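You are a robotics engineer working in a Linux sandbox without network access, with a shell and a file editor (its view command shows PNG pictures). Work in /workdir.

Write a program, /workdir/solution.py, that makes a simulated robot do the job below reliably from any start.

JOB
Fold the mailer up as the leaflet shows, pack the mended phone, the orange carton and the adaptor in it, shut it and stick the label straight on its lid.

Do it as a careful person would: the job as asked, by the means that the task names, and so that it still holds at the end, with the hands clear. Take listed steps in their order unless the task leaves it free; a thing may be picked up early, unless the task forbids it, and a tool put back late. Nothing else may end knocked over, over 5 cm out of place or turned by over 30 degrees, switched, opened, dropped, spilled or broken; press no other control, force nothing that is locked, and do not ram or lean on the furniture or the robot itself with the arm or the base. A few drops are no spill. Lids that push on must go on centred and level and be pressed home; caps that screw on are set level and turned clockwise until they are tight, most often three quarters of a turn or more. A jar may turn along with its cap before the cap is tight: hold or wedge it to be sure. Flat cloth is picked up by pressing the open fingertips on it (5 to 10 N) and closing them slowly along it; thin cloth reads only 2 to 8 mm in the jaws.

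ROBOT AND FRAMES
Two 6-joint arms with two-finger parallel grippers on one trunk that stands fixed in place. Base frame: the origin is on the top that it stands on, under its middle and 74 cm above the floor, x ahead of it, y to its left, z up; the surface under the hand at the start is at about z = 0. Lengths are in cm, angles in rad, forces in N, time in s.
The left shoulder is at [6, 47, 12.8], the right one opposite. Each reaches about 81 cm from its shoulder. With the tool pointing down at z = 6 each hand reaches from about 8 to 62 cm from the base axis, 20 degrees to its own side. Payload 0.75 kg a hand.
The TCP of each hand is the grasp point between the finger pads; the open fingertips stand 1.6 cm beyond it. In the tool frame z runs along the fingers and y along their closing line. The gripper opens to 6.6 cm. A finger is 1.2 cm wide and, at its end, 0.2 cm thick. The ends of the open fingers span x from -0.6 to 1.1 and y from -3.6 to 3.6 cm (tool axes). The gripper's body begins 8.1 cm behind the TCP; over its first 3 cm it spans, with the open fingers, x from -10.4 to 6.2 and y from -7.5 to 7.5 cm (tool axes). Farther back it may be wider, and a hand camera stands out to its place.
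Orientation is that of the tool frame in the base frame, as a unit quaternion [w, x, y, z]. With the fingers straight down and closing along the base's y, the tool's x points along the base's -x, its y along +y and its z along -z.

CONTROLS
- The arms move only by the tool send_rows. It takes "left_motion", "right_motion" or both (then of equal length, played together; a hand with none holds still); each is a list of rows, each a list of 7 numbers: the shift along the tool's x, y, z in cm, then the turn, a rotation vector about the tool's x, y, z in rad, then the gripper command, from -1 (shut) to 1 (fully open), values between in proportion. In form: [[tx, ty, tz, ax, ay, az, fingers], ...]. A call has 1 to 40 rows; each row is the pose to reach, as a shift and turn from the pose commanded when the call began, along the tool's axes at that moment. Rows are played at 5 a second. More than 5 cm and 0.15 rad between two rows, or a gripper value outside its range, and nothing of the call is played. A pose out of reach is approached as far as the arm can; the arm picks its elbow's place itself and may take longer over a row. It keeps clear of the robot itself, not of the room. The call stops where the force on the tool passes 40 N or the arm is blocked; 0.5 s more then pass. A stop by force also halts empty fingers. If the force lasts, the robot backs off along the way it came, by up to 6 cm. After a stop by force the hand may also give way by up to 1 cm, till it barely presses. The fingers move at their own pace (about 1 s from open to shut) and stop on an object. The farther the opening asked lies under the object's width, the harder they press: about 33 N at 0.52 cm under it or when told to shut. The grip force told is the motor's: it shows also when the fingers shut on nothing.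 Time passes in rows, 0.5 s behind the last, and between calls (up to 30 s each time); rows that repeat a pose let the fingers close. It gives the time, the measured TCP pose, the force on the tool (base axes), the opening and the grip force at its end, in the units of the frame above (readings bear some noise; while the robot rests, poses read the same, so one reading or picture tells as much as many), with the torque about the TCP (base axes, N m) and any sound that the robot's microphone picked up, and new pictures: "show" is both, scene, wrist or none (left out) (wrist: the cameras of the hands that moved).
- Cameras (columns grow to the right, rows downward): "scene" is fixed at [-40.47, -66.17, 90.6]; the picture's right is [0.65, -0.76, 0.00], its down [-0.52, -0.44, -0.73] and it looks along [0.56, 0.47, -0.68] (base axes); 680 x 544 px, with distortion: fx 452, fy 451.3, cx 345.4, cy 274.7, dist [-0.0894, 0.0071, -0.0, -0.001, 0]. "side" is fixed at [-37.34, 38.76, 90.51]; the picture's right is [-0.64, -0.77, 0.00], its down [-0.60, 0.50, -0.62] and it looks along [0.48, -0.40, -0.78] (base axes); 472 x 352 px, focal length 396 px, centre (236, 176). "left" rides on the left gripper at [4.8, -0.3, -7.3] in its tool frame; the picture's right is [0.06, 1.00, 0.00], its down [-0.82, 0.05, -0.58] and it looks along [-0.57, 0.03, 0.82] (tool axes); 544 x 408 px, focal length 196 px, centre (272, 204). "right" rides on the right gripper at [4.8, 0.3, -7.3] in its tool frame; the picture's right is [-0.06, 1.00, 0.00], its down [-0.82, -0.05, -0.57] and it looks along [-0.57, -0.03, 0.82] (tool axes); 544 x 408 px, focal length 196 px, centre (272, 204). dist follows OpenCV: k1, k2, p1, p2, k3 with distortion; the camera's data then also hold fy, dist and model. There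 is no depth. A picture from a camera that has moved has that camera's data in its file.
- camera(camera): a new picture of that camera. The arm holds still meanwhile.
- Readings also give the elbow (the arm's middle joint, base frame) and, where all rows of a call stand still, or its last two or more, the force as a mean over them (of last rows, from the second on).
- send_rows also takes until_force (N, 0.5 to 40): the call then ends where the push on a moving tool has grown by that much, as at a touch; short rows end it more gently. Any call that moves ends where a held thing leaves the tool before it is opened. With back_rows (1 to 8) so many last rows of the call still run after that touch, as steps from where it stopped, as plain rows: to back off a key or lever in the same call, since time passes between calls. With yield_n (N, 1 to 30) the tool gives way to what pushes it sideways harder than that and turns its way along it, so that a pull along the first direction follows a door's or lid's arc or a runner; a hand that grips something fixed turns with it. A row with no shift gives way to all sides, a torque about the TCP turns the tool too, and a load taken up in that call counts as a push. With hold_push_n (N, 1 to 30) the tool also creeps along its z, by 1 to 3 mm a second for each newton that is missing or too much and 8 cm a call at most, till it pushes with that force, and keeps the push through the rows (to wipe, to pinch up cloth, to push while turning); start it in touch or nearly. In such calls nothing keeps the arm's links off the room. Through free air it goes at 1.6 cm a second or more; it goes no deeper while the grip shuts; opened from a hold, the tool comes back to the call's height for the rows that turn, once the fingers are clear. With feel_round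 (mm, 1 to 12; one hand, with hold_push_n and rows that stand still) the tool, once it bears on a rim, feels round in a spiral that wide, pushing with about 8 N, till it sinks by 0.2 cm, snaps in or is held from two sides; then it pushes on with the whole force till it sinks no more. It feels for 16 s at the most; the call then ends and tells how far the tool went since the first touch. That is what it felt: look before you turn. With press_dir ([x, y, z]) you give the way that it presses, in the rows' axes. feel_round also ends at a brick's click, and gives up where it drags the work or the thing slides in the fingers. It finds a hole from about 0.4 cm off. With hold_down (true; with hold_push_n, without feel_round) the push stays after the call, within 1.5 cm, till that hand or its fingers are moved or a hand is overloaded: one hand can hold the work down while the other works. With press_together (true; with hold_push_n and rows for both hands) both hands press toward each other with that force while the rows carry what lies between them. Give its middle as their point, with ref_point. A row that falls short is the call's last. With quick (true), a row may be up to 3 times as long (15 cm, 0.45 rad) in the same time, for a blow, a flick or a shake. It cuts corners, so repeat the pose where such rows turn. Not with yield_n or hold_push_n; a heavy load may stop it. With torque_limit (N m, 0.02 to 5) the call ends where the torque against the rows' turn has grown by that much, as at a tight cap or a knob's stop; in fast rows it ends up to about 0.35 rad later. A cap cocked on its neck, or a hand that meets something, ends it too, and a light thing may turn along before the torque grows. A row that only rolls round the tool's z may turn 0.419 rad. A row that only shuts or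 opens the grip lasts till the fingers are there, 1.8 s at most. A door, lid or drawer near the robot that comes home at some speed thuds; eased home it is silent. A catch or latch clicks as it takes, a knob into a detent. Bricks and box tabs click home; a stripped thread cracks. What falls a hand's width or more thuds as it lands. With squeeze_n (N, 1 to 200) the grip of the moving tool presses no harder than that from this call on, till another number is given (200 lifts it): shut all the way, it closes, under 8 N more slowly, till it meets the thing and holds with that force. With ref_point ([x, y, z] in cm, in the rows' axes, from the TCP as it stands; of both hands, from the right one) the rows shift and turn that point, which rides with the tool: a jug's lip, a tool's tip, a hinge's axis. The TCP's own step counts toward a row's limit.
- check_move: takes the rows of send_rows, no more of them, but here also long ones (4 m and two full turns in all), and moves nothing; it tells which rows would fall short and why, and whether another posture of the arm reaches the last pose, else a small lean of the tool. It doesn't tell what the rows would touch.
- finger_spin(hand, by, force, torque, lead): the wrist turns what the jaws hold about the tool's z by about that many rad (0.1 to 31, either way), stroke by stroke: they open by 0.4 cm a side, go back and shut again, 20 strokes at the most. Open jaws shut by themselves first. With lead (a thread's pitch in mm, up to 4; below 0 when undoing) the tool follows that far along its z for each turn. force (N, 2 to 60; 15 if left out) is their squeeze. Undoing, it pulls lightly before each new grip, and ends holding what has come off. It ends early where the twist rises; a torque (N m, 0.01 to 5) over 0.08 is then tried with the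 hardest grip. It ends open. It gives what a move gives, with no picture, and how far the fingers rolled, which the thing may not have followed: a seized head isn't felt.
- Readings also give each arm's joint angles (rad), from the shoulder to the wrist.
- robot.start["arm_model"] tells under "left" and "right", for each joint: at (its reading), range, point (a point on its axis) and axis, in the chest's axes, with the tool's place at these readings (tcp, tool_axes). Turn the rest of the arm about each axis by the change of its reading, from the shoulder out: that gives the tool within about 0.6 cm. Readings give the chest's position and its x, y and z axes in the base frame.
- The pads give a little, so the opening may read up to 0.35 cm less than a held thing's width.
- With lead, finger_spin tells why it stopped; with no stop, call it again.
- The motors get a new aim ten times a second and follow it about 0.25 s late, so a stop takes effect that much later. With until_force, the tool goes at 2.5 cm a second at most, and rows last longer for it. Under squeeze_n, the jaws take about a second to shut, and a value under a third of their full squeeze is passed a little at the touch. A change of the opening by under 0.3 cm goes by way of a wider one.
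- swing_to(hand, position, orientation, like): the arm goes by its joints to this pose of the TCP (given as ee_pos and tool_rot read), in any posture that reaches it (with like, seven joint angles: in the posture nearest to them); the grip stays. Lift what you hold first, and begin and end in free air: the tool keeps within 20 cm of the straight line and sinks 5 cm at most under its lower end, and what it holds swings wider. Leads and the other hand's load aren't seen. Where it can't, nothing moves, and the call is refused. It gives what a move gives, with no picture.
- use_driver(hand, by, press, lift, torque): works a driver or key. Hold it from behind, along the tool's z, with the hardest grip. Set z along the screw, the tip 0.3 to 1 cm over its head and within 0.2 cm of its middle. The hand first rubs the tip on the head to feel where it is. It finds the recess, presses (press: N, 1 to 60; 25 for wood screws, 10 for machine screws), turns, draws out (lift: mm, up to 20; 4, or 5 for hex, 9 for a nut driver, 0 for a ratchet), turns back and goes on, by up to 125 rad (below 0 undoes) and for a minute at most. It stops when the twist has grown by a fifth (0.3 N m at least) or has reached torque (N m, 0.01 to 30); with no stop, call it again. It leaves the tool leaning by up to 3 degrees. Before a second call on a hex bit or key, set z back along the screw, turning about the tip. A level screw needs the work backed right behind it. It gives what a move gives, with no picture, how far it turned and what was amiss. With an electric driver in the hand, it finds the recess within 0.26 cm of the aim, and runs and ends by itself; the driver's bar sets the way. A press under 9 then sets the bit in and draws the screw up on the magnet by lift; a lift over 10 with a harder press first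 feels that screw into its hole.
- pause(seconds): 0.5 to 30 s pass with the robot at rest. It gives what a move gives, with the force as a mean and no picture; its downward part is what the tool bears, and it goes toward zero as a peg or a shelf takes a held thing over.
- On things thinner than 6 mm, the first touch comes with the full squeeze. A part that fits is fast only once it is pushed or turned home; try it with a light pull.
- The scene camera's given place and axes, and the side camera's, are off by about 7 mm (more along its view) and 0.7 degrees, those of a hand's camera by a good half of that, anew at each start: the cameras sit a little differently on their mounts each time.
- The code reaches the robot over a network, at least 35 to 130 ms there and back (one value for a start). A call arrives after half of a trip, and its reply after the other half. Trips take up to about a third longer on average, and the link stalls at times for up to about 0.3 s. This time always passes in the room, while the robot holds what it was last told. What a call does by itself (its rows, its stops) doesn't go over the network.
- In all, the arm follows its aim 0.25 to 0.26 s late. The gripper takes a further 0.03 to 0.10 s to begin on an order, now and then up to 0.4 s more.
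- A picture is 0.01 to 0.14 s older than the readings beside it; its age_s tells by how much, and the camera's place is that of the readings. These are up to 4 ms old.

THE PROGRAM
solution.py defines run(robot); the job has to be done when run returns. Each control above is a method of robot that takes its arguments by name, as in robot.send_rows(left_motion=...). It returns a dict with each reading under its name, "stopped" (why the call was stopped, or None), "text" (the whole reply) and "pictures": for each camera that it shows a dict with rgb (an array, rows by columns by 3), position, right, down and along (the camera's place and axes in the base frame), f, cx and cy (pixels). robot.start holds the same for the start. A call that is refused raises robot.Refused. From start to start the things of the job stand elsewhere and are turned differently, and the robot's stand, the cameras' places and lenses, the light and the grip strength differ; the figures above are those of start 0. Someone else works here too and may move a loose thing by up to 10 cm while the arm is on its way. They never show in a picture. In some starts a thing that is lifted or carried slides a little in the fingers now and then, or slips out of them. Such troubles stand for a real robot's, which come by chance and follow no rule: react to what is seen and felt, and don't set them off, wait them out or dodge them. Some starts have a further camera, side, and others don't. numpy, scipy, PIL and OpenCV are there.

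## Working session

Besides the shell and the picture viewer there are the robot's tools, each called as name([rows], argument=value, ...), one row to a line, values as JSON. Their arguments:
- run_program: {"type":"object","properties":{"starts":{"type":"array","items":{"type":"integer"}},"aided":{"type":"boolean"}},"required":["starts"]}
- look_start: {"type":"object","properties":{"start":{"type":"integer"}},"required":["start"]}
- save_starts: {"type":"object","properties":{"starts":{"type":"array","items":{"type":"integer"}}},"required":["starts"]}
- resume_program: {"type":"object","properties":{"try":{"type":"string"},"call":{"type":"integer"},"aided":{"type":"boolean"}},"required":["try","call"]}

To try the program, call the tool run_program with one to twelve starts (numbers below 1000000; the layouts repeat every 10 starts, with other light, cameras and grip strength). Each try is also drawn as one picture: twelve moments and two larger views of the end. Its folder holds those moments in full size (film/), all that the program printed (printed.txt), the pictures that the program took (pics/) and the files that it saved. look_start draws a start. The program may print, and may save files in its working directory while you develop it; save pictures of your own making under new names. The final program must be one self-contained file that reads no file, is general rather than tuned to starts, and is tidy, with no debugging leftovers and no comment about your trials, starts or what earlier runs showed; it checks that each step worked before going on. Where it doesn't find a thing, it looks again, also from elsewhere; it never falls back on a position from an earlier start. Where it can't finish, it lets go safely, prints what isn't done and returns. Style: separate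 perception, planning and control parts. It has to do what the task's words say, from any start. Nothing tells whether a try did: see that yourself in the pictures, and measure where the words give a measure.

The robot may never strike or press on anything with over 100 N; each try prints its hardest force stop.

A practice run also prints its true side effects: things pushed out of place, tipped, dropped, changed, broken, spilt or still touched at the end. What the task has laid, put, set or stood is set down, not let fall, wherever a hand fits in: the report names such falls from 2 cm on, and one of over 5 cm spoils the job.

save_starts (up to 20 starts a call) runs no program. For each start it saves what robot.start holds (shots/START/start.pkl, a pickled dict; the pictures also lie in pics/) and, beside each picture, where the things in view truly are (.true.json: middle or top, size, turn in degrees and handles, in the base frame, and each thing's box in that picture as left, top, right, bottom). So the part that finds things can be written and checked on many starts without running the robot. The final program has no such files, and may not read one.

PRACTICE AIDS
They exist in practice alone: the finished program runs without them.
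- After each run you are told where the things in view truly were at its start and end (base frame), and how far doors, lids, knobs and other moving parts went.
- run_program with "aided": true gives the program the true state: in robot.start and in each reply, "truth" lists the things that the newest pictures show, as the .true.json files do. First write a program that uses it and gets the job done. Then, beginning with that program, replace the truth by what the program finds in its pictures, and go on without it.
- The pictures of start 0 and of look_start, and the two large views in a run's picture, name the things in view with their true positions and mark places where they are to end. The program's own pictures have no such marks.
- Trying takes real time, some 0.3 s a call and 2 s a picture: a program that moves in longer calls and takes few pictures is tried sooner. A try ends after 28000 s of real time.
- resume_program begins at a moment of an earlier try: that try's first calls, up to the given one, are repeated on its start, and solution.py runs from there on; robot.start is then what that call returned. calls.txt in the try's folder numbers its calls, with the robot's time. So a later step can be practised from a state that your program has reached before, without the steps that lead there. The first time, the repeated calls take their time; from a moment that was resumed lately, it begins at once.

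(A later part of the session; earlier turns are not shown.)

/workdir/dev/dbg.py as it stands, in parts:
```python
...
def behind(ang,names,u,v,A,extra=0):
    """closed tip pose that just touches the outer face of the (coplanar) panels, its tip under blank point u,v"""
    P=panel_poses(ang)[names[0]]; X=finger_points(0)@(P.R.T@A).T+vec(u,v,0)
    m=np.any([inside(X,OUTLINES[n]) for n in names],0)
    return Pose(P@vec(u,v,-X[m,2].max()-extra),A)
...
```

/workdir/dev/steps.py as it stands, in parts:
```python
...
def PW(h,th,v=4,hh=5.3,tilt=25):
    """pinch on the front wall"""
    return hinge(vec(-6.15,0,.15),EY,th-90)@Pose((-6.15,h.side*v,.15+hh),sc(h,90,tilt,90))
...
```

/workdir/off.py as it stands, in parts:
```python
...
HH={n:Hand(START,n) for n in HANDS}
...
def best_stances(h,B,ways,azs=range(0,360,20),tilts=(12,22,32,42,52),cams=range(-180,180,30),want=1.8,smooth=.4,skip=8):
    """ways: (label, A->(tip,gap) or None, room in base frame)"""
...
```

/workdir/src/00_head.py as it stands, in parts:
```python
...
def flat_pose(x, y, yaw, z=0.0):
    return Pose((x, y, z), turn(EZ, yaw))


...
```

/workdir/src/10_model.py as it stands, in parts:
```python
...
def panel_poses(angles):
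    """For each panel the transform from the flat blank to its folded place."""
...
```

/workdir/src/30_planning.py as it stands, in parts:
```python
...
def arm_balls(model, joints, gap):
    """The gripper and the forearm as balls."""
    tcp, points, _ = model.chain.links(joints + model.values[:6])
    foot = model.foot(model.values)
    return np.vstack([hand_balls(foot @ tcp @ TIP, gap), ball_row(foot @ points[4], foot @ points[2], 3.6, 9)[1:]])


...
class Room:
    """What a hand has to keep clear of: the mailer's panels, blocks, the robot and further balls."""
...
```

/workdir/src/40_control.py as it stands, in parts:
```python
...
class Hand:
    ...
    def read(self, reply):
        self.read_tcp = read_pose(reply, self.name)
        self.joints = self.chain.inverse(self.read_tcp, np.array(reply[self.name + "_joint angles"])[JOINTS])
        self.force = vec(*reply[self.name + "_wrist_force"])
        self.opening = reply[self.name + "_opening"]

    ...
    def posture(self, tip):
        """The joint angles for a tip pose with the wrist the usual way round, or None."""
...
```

resume_program(try="062_start2", call=268, aided=true)

```text
start 2: the program ran to its end; ended at 461 s after 31 calls; force stops 0; side effects: none; picture: runs/063_start2/film.png
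truly, at the start (base frame, cm): mailer middle [19.9, -4.8, 0.2], turned -102.0 degrees; mended phone middle [6.2, 21.9, 0.8], turned -108.0 degrees; mailer inside top [20.3, -4.9, 0.3], turned -102.0 degrees; orange carton middle [6.2, 33.3, 0.8], turned -110.0 degrees; adaptor middle [27.7, 23.9, 1.1], turned -108.0 degrees; label middle [24.0, -46.6, 7.5], turned -78.0 degrees; mailer lid middle [38.7, -8.9, 0.2], turned to -0.0 degrees (shut 90.0, open 0.0); mailer back wall middle [29.4, -6.9, 0.2], turned to -0.0 degrees (shut 90.0, open 0.0); mailer right lid wing middle [36.2, -20.5, 0.2], turned to 0.0 degrees (shut 90.0, open 0.0); mailer right back ear middle [26.6, -19.3, 0.2], turned to 0.0 degrees (shut 90.0, open 0.0); mailer tuck flap middle [47.7, -10.9, 0.2], turned to -0.0 degrees (shut 90.0, open 0.0); mailer left lid wing middle [41.3, 2.6, 0.2], turned to 0.0 degrees (shut 90.0, open 0.0); mailer left inner wall middle [24.6, 16.3, 0.2], turned to 0.0 degrees (shut 90.0, open 0.0); mailer right outer wall middle [17.0, -18.4, 0.2], turned to 0.0 degrees (shut 90.0, open 0.0); mailer left back ear middle [32.0, 5.6, 0.2], turned to 0.0 degrees (shut 90.0, open 0.0); mailer left wall top middle [23.7, 12.5, 0.2], turned to 0.0 degrees (shut 90.0, open 0.0)
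truly, at the end (base frame, cm): mailer middle [22.7, 4.4, 0.2], turned -88.0 degrees; mended phone middle [6.2, 21.9, 0.8], turned -108.0 degrees; mailer inside top [23.1, 4.4, 0.3], turned -88.0 degrees; orange carton middle [6.2, 33.3, 0.8], turned -110.0 degrees; adaptor middle [27.7, 23.9, 1.1], turned -108.0 degrees; label middle [24.0, -46.6, 7.5], turned -78.0 degrees; mailer left lid wing middle [29.6, 16.4, 13.2], turned to 7.6 degrees (shut 90.0, open 0.0); mailer tuck flap middle [31.3, 4.6, 22.3], turned to -0.1 degrees (shut 90.0, open 0.0); mailer left wall top middle [22.5, 14.4, 7.3], turned to 81.3 degrees (shut 90.0, open 0.0); mailer right lid wing middle [30.6, -7.3, 13.2], turned to 0.1 degrees (shut 90.0, open 0.0); mailer left back ear middle [26.2, 14.5, 3.8], turned to 89.5 degrees (shut 90.0, open 0.0); label feeder middle [27.7, -45.8, 3.8], turned -78.0 degrees; mailer left outer wall middle [22.4, 14.7, 3.7], turned to 89.6 degrees (shut 90.0, open 0.0); mailer left inner wall middle [22.5, 14.0, 3.9], turned to 98.1 degrees (shut 90.0, open 0.0); mailer lid middle [30.3, 4.6, 13.2], turned to -0.3 degrees (shut 90.0, open 0.0); mailer left front ear middle [18.9, 14.3, 3.7], turned to 89.5 degrees (shut 90.0, open 0.0)
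truly, parts that move: mailer lid turns from 90 (shut) to 0 (open) degrees: -0 at the start, -0.3 to -0 on the way, -0.3 at the end; mailer back wall turns from 90 (shut) to 0 (open) degrees: -0 at the start, -0 to 84 on the way, 84 at the end; mailer right lid wing turns from 90 (shut) to 0 (open) degrees: 0 at the start, 0 to 0.1 on the way, 0.1 at the end; mailer right back ear turns from 90 (shut) to 0 (open) degrees: 0 at the start, -43.7 to 169.8 on the way, 89.6 at the end; mailer tuck flap turns from 90 (shut) to 0 (open) degrees: -0 at the start, -0.1 to -0 on the way, -0.1 at the end; mailer left lid wing turns from 90 (shut) to 0 (open) degrees: 0 at the start, 0 to 7.7 on the way, 7.6 at the end; mailer left inner wall turns from 90 (shut) to 0 (open) degrees: 0 at the start, 0 to 98.1 on the way, 98.1 at the end; mailer right outer wall turns from 90 (shut) to 0 (open) degrees: 0 at the start, 0 to 90.4 on the way, 89.6 at the end
a err [ 0.5 -0.2 -0. ] F [ -3. -10.   2.] w 4.07 outer=0 top=5 inner=5 front=86 back=84 frontear=89 backear=95 [22.5, 3.9, 0.2] 1.0 0
b err [0.  0.2 0.3] F [ 5. 11.  1.] w 6.59 outer=90 top=45 inner=11 front=86 back=84 frontear=90 backear=95 [22.7, 4.2, 0.2] 2.0 0
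c err [-0.1  0.2  0.2] F [1. 3. 6.] w 3.5 outer=89 top=88 inner=69 front=86 back=84 frontear=90 backear=90 [22.8, 4.3, 0.2] 2.0 0
sq err [-0.1  0.2  0.1] F [ 4. 14. -2.] w 0.84 outer=90 top=70 inner=110 front=87 back=84 frontear=90 backear=90 [22.8, 4.3, 0.2] 2.0 0
open err [-0.1  0.1 -0. ] F [-0.  1. -7.] w 3.0 outer=90 top=71 inner=108 front=87 back=84 frontear=90 backear=90 [22.8, 4.3, 0.2] 2.0 0
touch err [ 0.  -0.1  0. ] F [2. 2. 4.] w 0.0 outer=90 top=71 inner=108 front=87 back=84 frontear=90 backear=90 [22.7, 4.3, 0.2] 2.0 0
   >> call 289 heard: click, click
press err [ 0.  -0.1 -0.4] F [ 3.  6. 14.] w 0.0 outer=90 top=81 inner=98 front=87 back=84 frontear=90 backear=90 [22.7, 4.3, 0.2] 2.0 0
press err [ 0.  -0.1 -0.4] F [ 6. 14. 27.] w 0.0 outer=90 top=85 inner=94 front=87 back=84 frontear=90 backear=90 [22.7, 4.3, 0.2] 2.0 0
STATE c call 293 clock 451.2 real 192
done r goal [  2.1  -34.49  27.  ] err [-0.02 -0.16  0.07] [ 0.  -0.3 -0.1] F [7.1 5.2 3.5] w 0.0
  == done back=84? backearR=90? wingL=8 innerL=98 outerR=90? backearL=90 topL=81 topR=86? innerR=94? outerL=90 front=87? frontearL=90 frontearR=90? | mailer [22.7, 4.4, 0.2] 2.0 tilt 0
STATE d call 299 clock 461.2 real 204
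```

```bash
cd /workdir
cat > /tmp/a.py <<'E'
exec(open('off.py').read())
L,R=HH['left'],HH['right']
TRAY=dict(front=86,back=84,**{n+s:a for s in 'LR' for n,a in(('frontear',90),('backear',90),('outer',90),('top',82),('inner',98))})
B=flat_pose(23,3,0)
for h,o in((R,L),):
    hb=arm_balls(o.model,o.posture(B@PW(o,86,6)),0); n='wing'+('L' if h.side>0 else 'R')
    ways=[]
    for w in(-15,15,45,75,105,135,160,176):
        ang={**TRAY,n:w}
        def f(A,ang=ang):
            P=panel_poses(ang)[n]
            if (P.R[:,2]@A[:,2])<.25: return None
            return behind(ang,[n],20.6,h.side*13.8,A),0
        ways.append((w,f,Room({},B,ang,[hb],without=[n])))
    best_stances(h,B,ways,azs=range(0,200,15),tilts=(15,25,35,45,55,65),cams=range(-180,180,30))
E
time python /tmp/a.py
```

```text
-15 (45, 45, 150) [ 0.6   0.39  1.48  0.77  1.49 -0.15] lid 5.2 tuck 5.8 wingL 7.4
15 (45, 35, 150) [ 0.7   0.28  1.55  0.62  1.41 -0.01] tuck 3.8 lid 4.1 back 6.5
45 (45, 25, 150) [0.83 0.23 1.55 0.45 1.36 0.18] tuck 2.5 lid 2.8 backearR 6.0
75 (60, 25, 150) [0.89 0.17 1.63 0.43 1.21 0.24] tuck 2.8 lid 2.9 innerR 6.0
105 (120, 15, 120) [ 1.13  0.17  1.58 -0.02  1.13  0.09] tuck 3.1 lid 3.3 innerR 4.6
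135 (150, 25, 120) [ 1.25  0.21  1.57 -0.33  1.05  0.28] tuck 2.8 lid 3.4 innerR 4.3
160 (165, 35, 120) [ 1.32  0.29  1.53 -0.6   1.08  0.4 ] lid 2.5 tuck 2.7 robot 3.7
176 (165, 45, 120) [ 1.35  0.29  1.61 -0.84  1.    0.52] lid 1.7 tuck 2.2 robot 4.1
real	0m16.262s
user	0m16.054s
sys	0m0.135s
```

View /workdir/runs/063_start2/film.png

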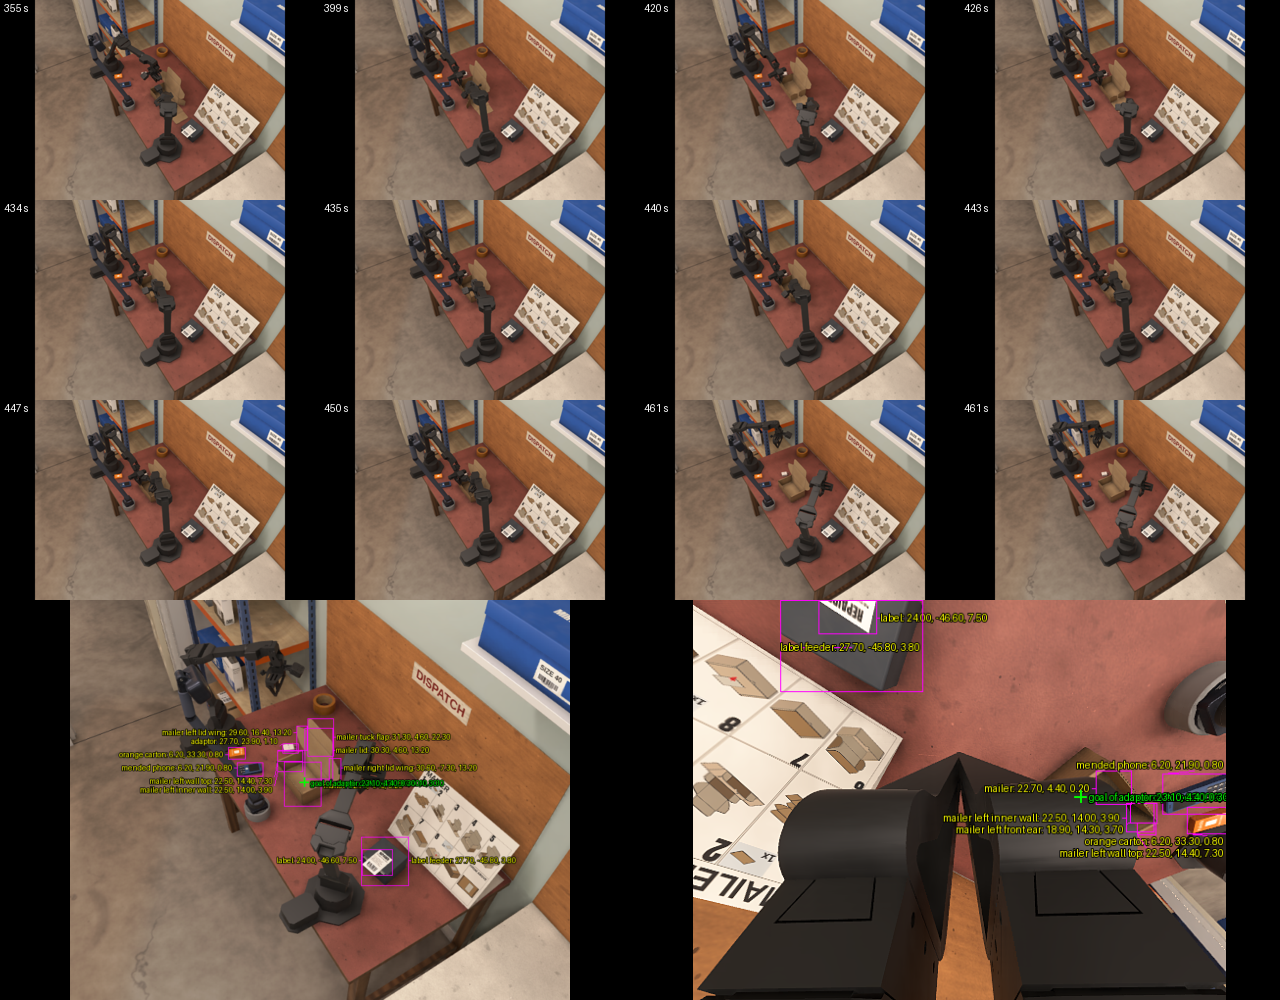

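```bash
cd /workdir && ls && wc -l src/*.py dev/dbg.py dev/steps.py
```

```text
an1.py
an2.py
an3.py
an4.py
an5.py
an6.py
an7.py
an8.py
dev
geo.py
lay.py
mk.sh
mont.py
off.py
pics
rect0.py
runs
shots
show_truth.py
solution.py
src
start0
t1.py
  113 src/00_head.py
  157 src/10_model.py
  247 src/20_vision.py
  154 src/30_planning.py
  177 src/40_control.py
  139 dev/dbg.py
  203 dev/steps.py
 1190 total
```

```bash
cd /workdir && cat src/00_head.py src/10_model.py
```

```text
"""Fold a roll-end mailer, pack three things in it, shut it and label it.

The file has five parts: geometry, models, perception, control and the job.
Lengths are in cm, forces in N, panel angles in degrees, joint angles in rad.
"""
import re

import cv2
import numpy as np
from scipy.ndimage import map_coordinates
from scipy.spatial.distance import cdist
from scipy.spatial.transform import Rotation


class Failed(Exception):
    """A step could not be done."""


# =============================================================================
# Geometry
# =============================================================================

EX, EY, EZ = np.eye(3)


def vec(*values):
    return np.array(values, float)


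def unit(v):
    v = np.asarray(v, float)
    return v / np.linalg.norm(v)


def expm(rotvec):
    """Rotation matrix of a rotation vector."""
    angle = np.sqrt(rotvec @ rotvec)
    if angle < 1e-12:
        return np.eye(3)
    x, y, z = rotvec / angle
    k = np.array([[0, -z, y], [z, 0, -x], [-y, x, 0]])
    return np.eye(3) + np.sin(angle) * k + (1 - np.cos(angle)) * k @ k


def logm(matrix):
    """Rotation vector of a rotation matrix."""
    return Rotation.from_matrix(matrix).as_rotvec()


def turn(axis, degrees):
    return expm(unit(axis) * np.radians(degrees))


def sind(degrees):
    return np.sin(np.radians(degrees))


def cosd(degrees):
    return np.cos(np.radians(degrees))


def heading(v):
    return np.degrees(np.arctan2(v[1], v[0]))


def wrap(degrees, period=360.0):
    return (degrees + period / 2) % period - period / 2


class Pose:
    """A rigid transform: rotation R, then shift p."""

    def __init__(self, p=(0, 0, 0), R=np.eye(3)):
        self.p, self.R = np.array(p, float), np.array(R, float)

    def __matmul__(self, other):
        if isinstance(other, Pose):
            return Pose(self.p + self.R @ other.p, self.R @ other.R)
        return np.asarray(other, float) @ self.R.T + self.p

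    def inv(self):
        return Pose(-self.R.T @ self.p, self.R.T)

    def shifted(self, shift):
        return Pose(self.p + shift, self.R)

    def nudged(self, delta):
        """Shifted by delta[:3] and turned about its own origin by delta[3:]."""
        return Pose(self.p + delta[:3], expm(delta[3:]) @ self.R)

    def minus(self, other):
        """The nudge that takes the other pose to this one."""
        return np.r_[self.p - other.p, logm(self.R @ other.R.T)]

    @property
    def yaw(self):
        return heading(self.R[:, 0])


def flat_pose(x, y, yaw, z=0.0):
    return Pose((x, y, z), turn(EZ, yaw))


def hinge(point, axis, degrees):
    """The transform that turns about a line."""
    rot = turn(axis, degrees)
    return Pose(point - rot @ np.asarray(point, float), rot)


def jacobian(function, x, step=1e-5):
    value = function(x)
    return value, np.array([(function(x + d) - value) / step for d in np.eye(len(x)) * step]).T


# =============================================================================
# Models: the mailer, the gripper and the arms
# =============================================================================

# The mailer's frame has its origin under the middle of the base, x (u) towards
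# the lid, y (v) to the left and z up.
CARD = 0.3
HALF_DEPTH, HALF_WIDTH, WALL = 6.15, 10.3, 7.1
LID_LENGTH, LID_HALF_WIDTH = 11.95, 9.2
SIDES = {"L": 1, "R": -1}


def _make_panels():
    """name: (parent, point on the crease, its axis, outline in the flat blank)."""
    panels = {
        "base": (None, None, None, [(-6.15, -10.3), (6.15, -10.3), (6.15, 10.3), (-6.15, 10.3)]),
        "front": ("base", (-6.15, 0), (0, 1),
                  [(-6.15, -10), (-6.15, 10), (-13.25, 10), (-13.25, 1.1), (-12.5, 0.8),
                   (-12.15, 0), (-12.5, -0.8), (-13.25, -1.1), (-13.25, -10)]),
        "back": ("base", (6.15, 0), (0, -1), [(6.15, -10), (13.25, -10), (13.25, 10), (6.15, 10)]),
        "lid": ("back", (13.25, 0), (0, -1), [(13.25, -9.2), (25.2, -9.2), (25.2, 9.2), (13.25, 9.2)]),
        "tuck": ("lid", (25.2, 0), (0, -1),
                 [(25.2, -8.8), (29.9, -8.8), (31.25, -8.2), (31.8, -6.8), (31.8, 6.8),
                  (31.25, 8.2), (29.9, 8.8), (25.2, 8.8)]),
    }
    ear = [(6.5, 10), (13.0, 10), (12.85, 13.2), (11.45, 15.7), (6.9, 15.7), (6.5, 15.2)]
    wing = [(13.6, 9.2), (24.5, 9.2), (22.4, 15.4), (18.6, 15.4), (16.6, 14.2), (15.1, 12.75), (14.1, 11.2)]
    for side, s in SIDES.items():
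        def add(name, parent, crease, outline, su=1):
            mirrored = [(su * u, s * v) for u, v in outline][::s * su]
            panels[name + side] = (parent, (0, s * crease), (s, 0), mirrored)
        add("outer", "base", 10.3, [(-6.27, 10.3), (6.27, 10.3), (6.27, 17.4), (-6.27, 17.4)])
        add("top", "outer" + side, 17.4, [(-5.85, 17.4), (5.85, 17.4), (5.85, 18.1), (-5.85, 18.1)])
        add("inner", "top" + side, 18.1, [(-5.85, 18.1), (5.85, 18.1), (5.55, 24.95), (-5.55, 24.95)])
        add("frontear", "front", 10.0, ear, -1)
        add("backear", "back", 10.0, ear)
        add("wing", "lid", 9.2, wing)
    return panels


PANELS = _make_panels()
OUTLINES = {name: np.array([(u, v, CARD / 2) for u, v in panel[3]]) for name, panel in PANELS.items()}


def panel_poses(angles):
    """For each panel the transform from the flat blank to its folded place."""
    poses = {"base": Pose()}
    for name, (parent, point, axis, _) in PANELS.items():
        if parent:
            angle = angles.get(name, 0.0)
            poses[name] = poses[parent]
            if angle:
                poses[name] = poses[parent] @ hinge(vec(*point, CARD / 2), vec(*axis, 0), angle)
    return poses


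# Poses of a hand are those of its tip: the point between the fingers' ends.
TIP = Pose((0.23, 0, 1.65))
FULL_OPENING = 6.6
FINGER_HALF_WIDTH, FINGER_END = 0.5, 0.23


def tool_axes(along, camera_side):
    """Tool axes with the fingers along one direction and the camera towards another."""
    z = unit(along)
    x = unit(camera_side - z * (z @ camera_side))
    return np.column_stack([x, np.cross(z, x), z])


DOWN = tool_axes(-EZ, -EX)
JOINTS = [0, 1, 3, 4, 5, 6]
JOINT_STIFFNESS = vec(8000, 26500, 22700, 1000, 3700, 1040)  # N cm / rad


class Chain:
    """An arm's nominal kinematics, as its motors read it."""

    def __init__(self, start, hand):
        model, chest = start["arm_model"][hand], vec(*start["chest position"])
        self.home = np.array(model["at"])[JOINTS]
        self.limits = np.array(model["range"])[JOINTS]
        self.points = np.array(model["point"])[JOINTS] + chest
        self.axes = np.array([unit(a) for a in np.array(model["axis"])[JOINTS]])
        self.tcp = Pose(chest + model["tcp"], Rotation.from_matrix(np.array(model["tool_axes"]).T).as_matrix())

    def links(self, q):
        """The TCP's pose, and a point and the axis of each joint."""
        rot, shift, points, axes = np.eye(3), np.zeros(3), [], []
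        for point, axis, angle in zip(self.points, self.axes, q - self.home):
            points.append(rot @ point + shift)
            axes.append(rot @ axis)
            step = expm(axis * angle)
            shift = shift + rot @ (point - step @ point)
            rot = rot @ step
        return Pose(shift, rot) @ self.tcp, np.array(points), np.array(axes)

    def forward(self, q):
        return self.links(q)[0]

    def inverse(self, goal, seed):
        q = np.array(seed, float)
        for _ in range(80):
            pose, points, axes = self.links(q)
            error = goal.minus(pose) * [1, 1, 1, 20, 20, 20]
            if np.abs(error).max() < 1e-3:
                break
            jac = np.vstack([np.cross(axes, pose.p - points).T, 20 * axes.T])
            step = np.linalg.solve(jac.T @ jac + 0.01 * np.eye(6), jac.T @ error)
            q += step * min(1.0, 0.3 / np.abs(step).max())
        return q

    def sag_and_play(self, q):
        """Per joint: how far it hangs from its aim, and half the width of its dead band."""
        pose, points, axes = self.links(q)
        lever = np.einsum("ij,ij->i", axes, np.cross(pose @ vec(-1, 0, -11) - points, -EZ))
        sag = vec(0, 0.38 * lever[1], 9.7, 1.1 * lever[3], 0.4 * lever[4], 0)
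        play = vec(1.8, 0.29 * abs(lever[1]), 9.0, 3.6, 4.2, 4.5)
        return sag / 1000, play / 1000

    def deflection(self, q, force):
        """How far each joint's aim has to lead it for the tip to push with this force."""
        pose, points, axes = self.links(q)
        return np.cross(axes, pose @ TIP.p - points) @ force / JOINT_STIFFNESS


class ArmModel:
    """Where an arm's tip and camera truly are at given motor readings.

    The 17 calibration values are the joints' offsets, a shift and tilt of the
    arm's foot, and the error of the camera's mount.
    """

    SPREAD = np.r_[[0.015] * 3, [0.04] * 3, [0.25] * 3, [0.005] * 2, [0.6, 0.6, 1.0], [0.006] * 3]

    def __init__(self, chain, mount):
        self.chain, self.nominal_mount = chain, mount
        self.values = np.zeros(17)

    def foot(self, values):
        rot, point = expm(np.r_[values[9:11], 0]), self.chain.points[0]
        return Pose(point - rot @ point + values[6:9], rot)

    def tcp(self, q, values):
        return self.foot(values) @ self.chain.forward(q + values[:6])

    def tip(self, q):
        return self.tcp(q, self.values) @ TIP

    def camera(self, q, values=None):
        values = self.values if values is None else values
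        return self.tcp(q, values) @ self.nominal_mount.nudged(values[11:])

    def joints_for(self, tip, seed):
        offsets = self.values[:6]
        return self.chain.inverse(self.foot(self.values).inv() @ tip @ TIP.inv(), seed + offsets) - offsets
```

```bash
cd /workdir && cat src/30_planning.py src/40_control.py
```

```text
# =============================================================================
# Planning: what is in the way, and paths round it
# =============================================================================

def _finger_balls():
    """(x, y, z, radius) of balls that fill a shut finger, in the tip's frame."""
    rows = [(0, 0.15, -0.4, 0.45), (0, 0.3, -1.2, 0.6)]
    for depth, columns in ((2.2, 2), (3.4, 2), (4.8, 2), (6.4, 3), (8.3, 3)):
        inner, outer = 0.073 * depth, min(0.23 + 0.34 * depth, 2.6)
        radius = (outer - inner) / 2 + 0.2
        for x in np.linspace(-min(0.5 + 0.31 * depth, 2.6) + radius, 0.5 + 0.33 * min(depth, 6.4) - radius, columns):
            rows.append((x, (inner + outer) / 2, -depth, radius))
    return np.array(rows)


FINGER_BALLS = _finger_balls()
BODY_BALLS = np.array([(x, y, -11.2, 1.7) for x in (-0.9, 1.4) for y in np.linspace(-6.1, 6.1, 6)]
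                      + [(3.5, 0, -9.9, 1.1), (5.2, 0, -9.7, 1.2)]
                      + [(0, 0, -depth, 3.4) for depth in (13.5, 16.5, 19.5, 22)]
                      + [(-5, 0, -14.3, 2.3), (-8.4, -0.6, -14, 2.4), (-8.4, 0.6, -14, 2.4)])
FINGERTIP_BALLS = 4


def hand_balls(tip, gap):
    """The gripper as balls; the first few are the fingers' ends."""
    finger = FINGER_BALLS + [0, gap / 2, 0, 0]
    balls = np.vstack([np.stack([finger, finger * [1, -1, 1, 1]], 1).reshape(-1, 4), BODY_BALLS])
    return np.c_[tip @ balls[:, :3], balls[:, 3]]


def ball_row(start, end, radius, count):
    return np.c_[np.linspace(start, end, count), np.full(count, radius)]


def arm_balls(model, joints, gap):
    """The gripper and the forearm as balls."""
    tcp, points, _ = model.chain.links(joints + model.values[:6])
    foot = model.foot(model.values)
    return np.vstack([hand_balls(foot @ tcp @ TIP, gap), ball_row(foot @ points[4], foot @ points[2], 3.6, 9)[1:]])


def _distance_map(outline, cell=0.2, border=8):
    """The distance from a panel's outline on a grid, and the grid's first corner."""
    corner = outline[:, :2].min(0) - border
    outside = np.ones(((outline[:, :2].max(0) + border - corner) / cell).astype(int)[::-1], np.uint8)
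    cv2.fillPoly(outside, [((outline[:, :2] - corner) / cell).round().astype(np.int32)], 0)
    return cv2.distanceTransform(outside, cv2.DIST_L2, 5) * cell, corner, cell


DISTANCE_MAPS = {name: _distance_map(outline) for name, outline in OUTLINES.items()}
TRUNK_BALLS = np.vstack([ball_row((0, 0, 1), (0, 0, 6), 4.9, 3), ball_row((-1, 0, 10), (-14, 0, 50), 2.8, 16)]
                        + [[(6, 47 * s, 4, 8.5), (6, 47 * s, 13, 6)] for s in (1, -1)])
BACK_BOARD_X = 59.0


class Block:
    """An upright box that stands on the table."""

    def __init__(self, x, y, yaw, size):
        self.pose, self.size = flat_pose(x, y, yaw, size[2] / 2), vec(*size)

    def distances(self, points):
        beyond = np.abs(self.pose.inv() @ points) - self.size / 2
        return np.linalg.norm(np.maximum(beyond, 0), axis=1) + np.minimum(beyond.max(1), 0)


class Room:
    """What a hand has to keep clear of: the mailer's panels, blocks, the robot and further balls."""

    def __init__(self, blocks, mailer=None, angles=None, balls=(), without=()):
        self.blocks, self.balls = blocks, np.vstack([TRUNK_BALLS, *balls])
        self.panels = {name: (mailer @ pose).inv() for name, pose in panel_poses(angles).items()
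                       if name not in without} if mailer else {}

    def gaps(self, balls):
        """For each obstacle, how far the nearest of these balls is from it."""
        centres, radii = balls[:, :3], balls[:, 3]
        found = {"table": (centres[:, 2] - radii).min(), "board": (BACK_BOARD_X - centres[:, 0] - radii).min(),
                 "robot": (cdist(centres, self.balls[:, :3]) - radii[:, None] - self.balls[:, 3]).min()}
        for name, block in self.blocks.items():
            found[name] = (block.distances(centres) - radii).min()
        for name, to_panel in self.panels.items():
            local, (distances, corner, cell) = to_panel @ centres, DISTANCE_MAPS[name]
            column, row = np.clip((local[:, :2] - corner) / cell + 0.5, 0, vec(*distances.shape[::-1]) - 1).astype(int).T
            found[name] = (np.hypot(distances[row, column], local[:, 2] - CARD / 2) - CARD / 2 - radii).min()
        return found

    def clearance(self, balls):
        return min(self.gaps(balls).values())


def joint_margin(chain, joints):
    """How far the arm is from its joints' limits and from a straight wrist."""
    return min((joints - chain.limits[:, 0]).min(), (chain.limits[:, 1] - joints).min(), abs(joints[4]) - 0.12)


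JOINT_REACH = vec(45, 45, 35, 20, 22, 11)


def plan_route(model, start, goal, gap, room, margin=1.5):
    """Joint angles that lead from start to goal through free air, or None.

    Two trees grow towards each other. Near its ends the route may be as close
    to things as the ends are themselves.
    """
    def apart(a, b):
        return np.linalg.norm((a - b) * JOINT_REACH, axis=-1)

    ends = [(q, min(room.clearance(arm_balls(model, q, gap)) - 0.2, margin)) for q in (start, goal)]

    def free(q):
        needed = min([margin] + [least + 0.1 * apart(q, end) for end, least in ends])
        return joint_margin(model.chain, q) > 0.03 and room.clearance(arm_balls(model, q, gap)) >= needed

    def advance(a, b, limit=np.inf):
        """The farthest free point on the way from a to b."""
        count, last = int(apart(a, b) / 1.2) + 1, a
        for k in range(1, count + 1):
            q = a + (b - a) * k / count
            if k * 1.2 > limit or not free(q):
                return last
            last = q
        return b

    def shorten(route):
        """Leaves out corners, and cuts across those that stay."""
        for cut in (0.5, 0.3, 0.2):
            k = 0
            while k < len(route) - 2:
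                far = next((j for j in range(len(route) - 1, k + 1, -1) if advance(route[k], route[j]) is route[j]), k + 1)
                route = route[:k + 1] + route[far:]
                k += 1
            for k in range(len(route) - 2, 0, -1):
                a, b = (route[k] + (route[k + side] - route[k]) * cut for side in (-1, 1))
                if advance(a, b) is b:
                    route = route[:k] + [a, b] + route[k + 1:]
        return route[1:]

    random = np.random.default_rng(0)
    trees = [[[start]], [[goal]]]
    for attempt in range(600):
        grown, other = trees[attempt % 2], trees[1 - attempt % 2]
        target = start if attempt == 0 else start + (goal - start) * random.random() + random.normal(
            0, 8 + attempt / 20, 6) / JOINT_REACH - [0, 0.1, 0.2, 0, 0, 0]
        branch = min(grown, key=lambda path: apart(path[-1], target))
        branch = branch + [advance(branch[-1], target, 15)]
        grown.append(branch)
        meeting = min(other, key=lambda path: apart(path[-1], branch[-1]))
        reached = advance(meeting[-1], branch[-1])
        if reached is branch[-1]:
            return shorten((branch + meeting[::-1])[::1 if attempt % 2 == 0 else -1])
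        other.append(meeting + [reached])
    return None

# =============================================================================
# Control
# =============================================================================

HANDS = {"left": 1, "right": -1}
ROW_TIME = 0.2


def read_pose(reply, hand):
    w, x, y, z = reply[hand + "_tool_rot"]
    return Pose(reply[hand + "_ee_pos"], Rotation.from_quat([x, y, z, w]).as_matrix())


class Hand:
    """One arm: its model, its latest readings, what it was told and what is wanted of it."""

    def __init__(self, start, name):
        self.name, self.side = name, HANDS[name]
        self.chain = Chain(start, name)
        camera = View(start["pictures"][name], name).pose
        self.model = ArmModel(self.chain, read_pose(start, name).inv() @ camera)
        self.read(start)
        self.accept_place()
        self.gap = self.opening

    def read(self, reply):
        self.read_tcp = read_pose(reply, self.name)
        self.joints = self.chain.inverse(self.read_tcp, np.array(reply[self.name + "_joint angles"])[JOINTS])
        self.force = vec(*reply[self.name + "_wrist_force"])
        self.opening = reply[self.name + "_opening"]

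    def accept_place(self):
        """After a stop the robot aims at where it stands."""
        self.aim, self.wanted = self.read_tcp, self.joints.copy()
        self.lean, self.push = np.zeros(6), np.zeros(3)

    @property
    def tip(self):
        return self.model.tip(self.joints)

    @property
    def goal(self):
        return self.model.tip(self.wanted)

    def aim_for(self, joints):
        """The TCP pose to command so that the joints, with their sag and friction, get to these angles."""
        step = joints - self.wanted
        self.lean = np.where(np.abs(step) > 3e-4, np.sign(step), self.lean)
        self.wanted = joints
        sag, play = self.chain.sag_and_play(joints)
        lead = self.chain.deflection(joints, self.push)
        self.lean = np.where(np.abs(lead) > 0.2 * play, np.sign(lead), self.lean)
        return self.chain.forward(joints - sag + self.lean * play + lead)

    def solve(self, tip, seed):
        joints, limits = self.model.joints_for(tip, seed), self.chain.limits
        if (np.abs(self.model.tip(joints).minus(tip)).max() > 0.02
                or (joints < limits[:, 0] + 0.04).any() or (joints > limits[:, 1] - 0.04).any()):
            raise Failed(f"the {self.name} hand cannot reach {tip.p.round(1)} (joints {joints.round(2)})")
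        return joints

    def line(self, waypoints, speed):
        """Rows (joints, opening) along straight lines through tip poses, or (pose, opening) pairs."""
        rows, pose, joints, gap = [], self.goal, self.wanted, self.gap
        for waypoint in waypoints:
            end, end_gap = waypoint if isinstance(waypoint, tuple) else (waypoint, gap)
            delta = end.minus(pose)
            count = int(max(np.linalg.norm(delta[:3]) / min(speed * ROW_TIME, 3.0), np.linalg.norm(delta[3:]) / 0.1,
                            abs(end_gap - gap) / 1.4)) + 1
            for k in range(1, count + 1):
                joints = self.solve(pose.nudged(delta * k / count), joints)
                rows.append((joints, gap + (end_gap - gap) * k / count))
            pose, gap = end, end_gap
        return rows

    def posture(self, tip):
        """The joint angles for a tip pose with the wrist the usual way round, or None."""
        to_tip = tip.p - self.chain.points[0]
        for roll in (0, 2, -2):
            seed = vec(self.chain.home[0], 0.1, 2.0, 0, 1.0, roll)
            seed[0] += np.radians(heading(to_tip) - heading(self.chain.tcp.p - self.chain.points[0]))
            joints = self.model.joints_for(tip, seed)
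            joints[[3, 5]] = wrap(joints[[3, 5]], 2 * np.pi)
            if np.abs(self.model.tip(joints).minus(tip)).max() < 0.02 and joints[4] > 0:
                return joints if joint_margin(self.chain, joints) > 0.04 else None
        return None

    def through(self, route, gap, speed):
        """Rows along straight lines in joint space."""
        rows, joints = [], self.wanted
        for end in route:
            count = int(np.linalg.norm((end - joints) * JOINT_REACH) / (speed * ROW_TIME)) + 1
            rows += [(joints + (end - joints) * k / count, gap) for k in range(1, count + 1)]
            joints = end
        return rows

    def balls(self):
        return arm_balls(self.model, self.joints, self.gap)


class Rig:
    """Both arms and the cameras."""

    def __init__(self, robot):
        self.robot = robot
        self.hands = {name: Hand(robot.start, name) for name in HANDS}
        self.left, self.right = self.hands["left"], self.hands["right"]
        self.reply = robot.start

    def take(self, reply):
        self.reply = reply
        for hand in self.hands.values():
            hand.read(reply)
        return reply

    def look(self, name):
        picture = self.robot.camera(camera=name)["pictures"][name]
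        if name not in HANDS:
            return View(picture, name)
        hand = self.hands[name]
        view = View(picture, name, hand.joints, hand.opening)
        view.pose = hand.model.camera(hand.joints)
        return view

    def swing(self, hand, tip, seed=None):
        """Goes through free air by the joints; this also makes the commanded pose known."""
        joints = hand.model.joints_for(tip, hand.wanted if seed is None else seed)
        hand.aim = hand.aim_for(joints)
        x, y, z, w = Rotation.from_matrix(hand.aim.R).as_quat().tolist()
        reply = self.take(self.robot.swing_to(hand=hand.name, position=hand.aim.p.tolist(), orientation=[w, x, y, z],
                                              like=np.insert(joints, 2, 0.0).tolist()))
        if reply["stopped"]:
            hand.accept_place()
        return not reply["stopped"]

    def play(self, paths, carrying=False, **options):
        """Plays rows for one hand or both together. Tells whether they ran to their end."""
        rows, last = [], {hand: hand.aim for hand in paths}
        for k in range(max(len(path) for path in paths.values())):
            row = {hand: path[min(k, len(path) - 1)] for hand, path in paths.items()}
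            aims = {hand: hand.aim_for(joints) for hand, (joints, _) in row.items()}
            steps = {hand: aims[hand].minus(last[hand]) for hand in paths}
            parts = int(max(max(np.linalg.norm(d[:3]) / 4.8, np.linalg.norm(d[3:]) / 0.145) for d in steps.values())) + 1
            rows += [{hand: (last[hand].nudged(steps[hand] * i / parts), row[hand][1]) for hand in paths}
                     for i in range(1, parts + 1)]
            last = aims
        while rows:
            motions = {}
            for hand in paths:
                to_tool, motion = hand.aim.inv(), []
                for row in rows[:40]:
                    hand.aim, hand.gap = row[hand]
                    step = to_tool @ hand.aim
                    grip = float(np.clip(2 * hand.gap / FULL_OPENING - 1, -1, 1))
                    motion.append([*step.p.tolist(), *logm(step.R).tolist(), grip])
                motions[hand.name + "_motion"] = motion
            stopped = self.take(self.robot.send_rows(**motions, **options))["stopped"]
            if stopped and "left the tool" in stopped and not carrying:
                done = int(re.search(r"stopped in row (\d+)", self.reply["text"]).group(1))
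                for hand in paths:
                    hand.aim = hand.read_tcp
                rows = [{hand: (hand.aim.nudged(row[0].minus(hand.aim) / 2), row[1])
                         for hand, row in rows[done - 1].items()}] + rows[done - 1:]
            elif stopped:
                for hand in paths:
                    hand.accept_place()
                return False
            elif "out of reach" in self.reply["text"]:
                raise Failed("an arm fell short of its path")
            else:
                rows = rows[40:]
        return True

    def move(self, hand, *waypoints, speed=15.0, **options):
        return self.play({hand: hand.line(waypoints, speed)}, **options)
```

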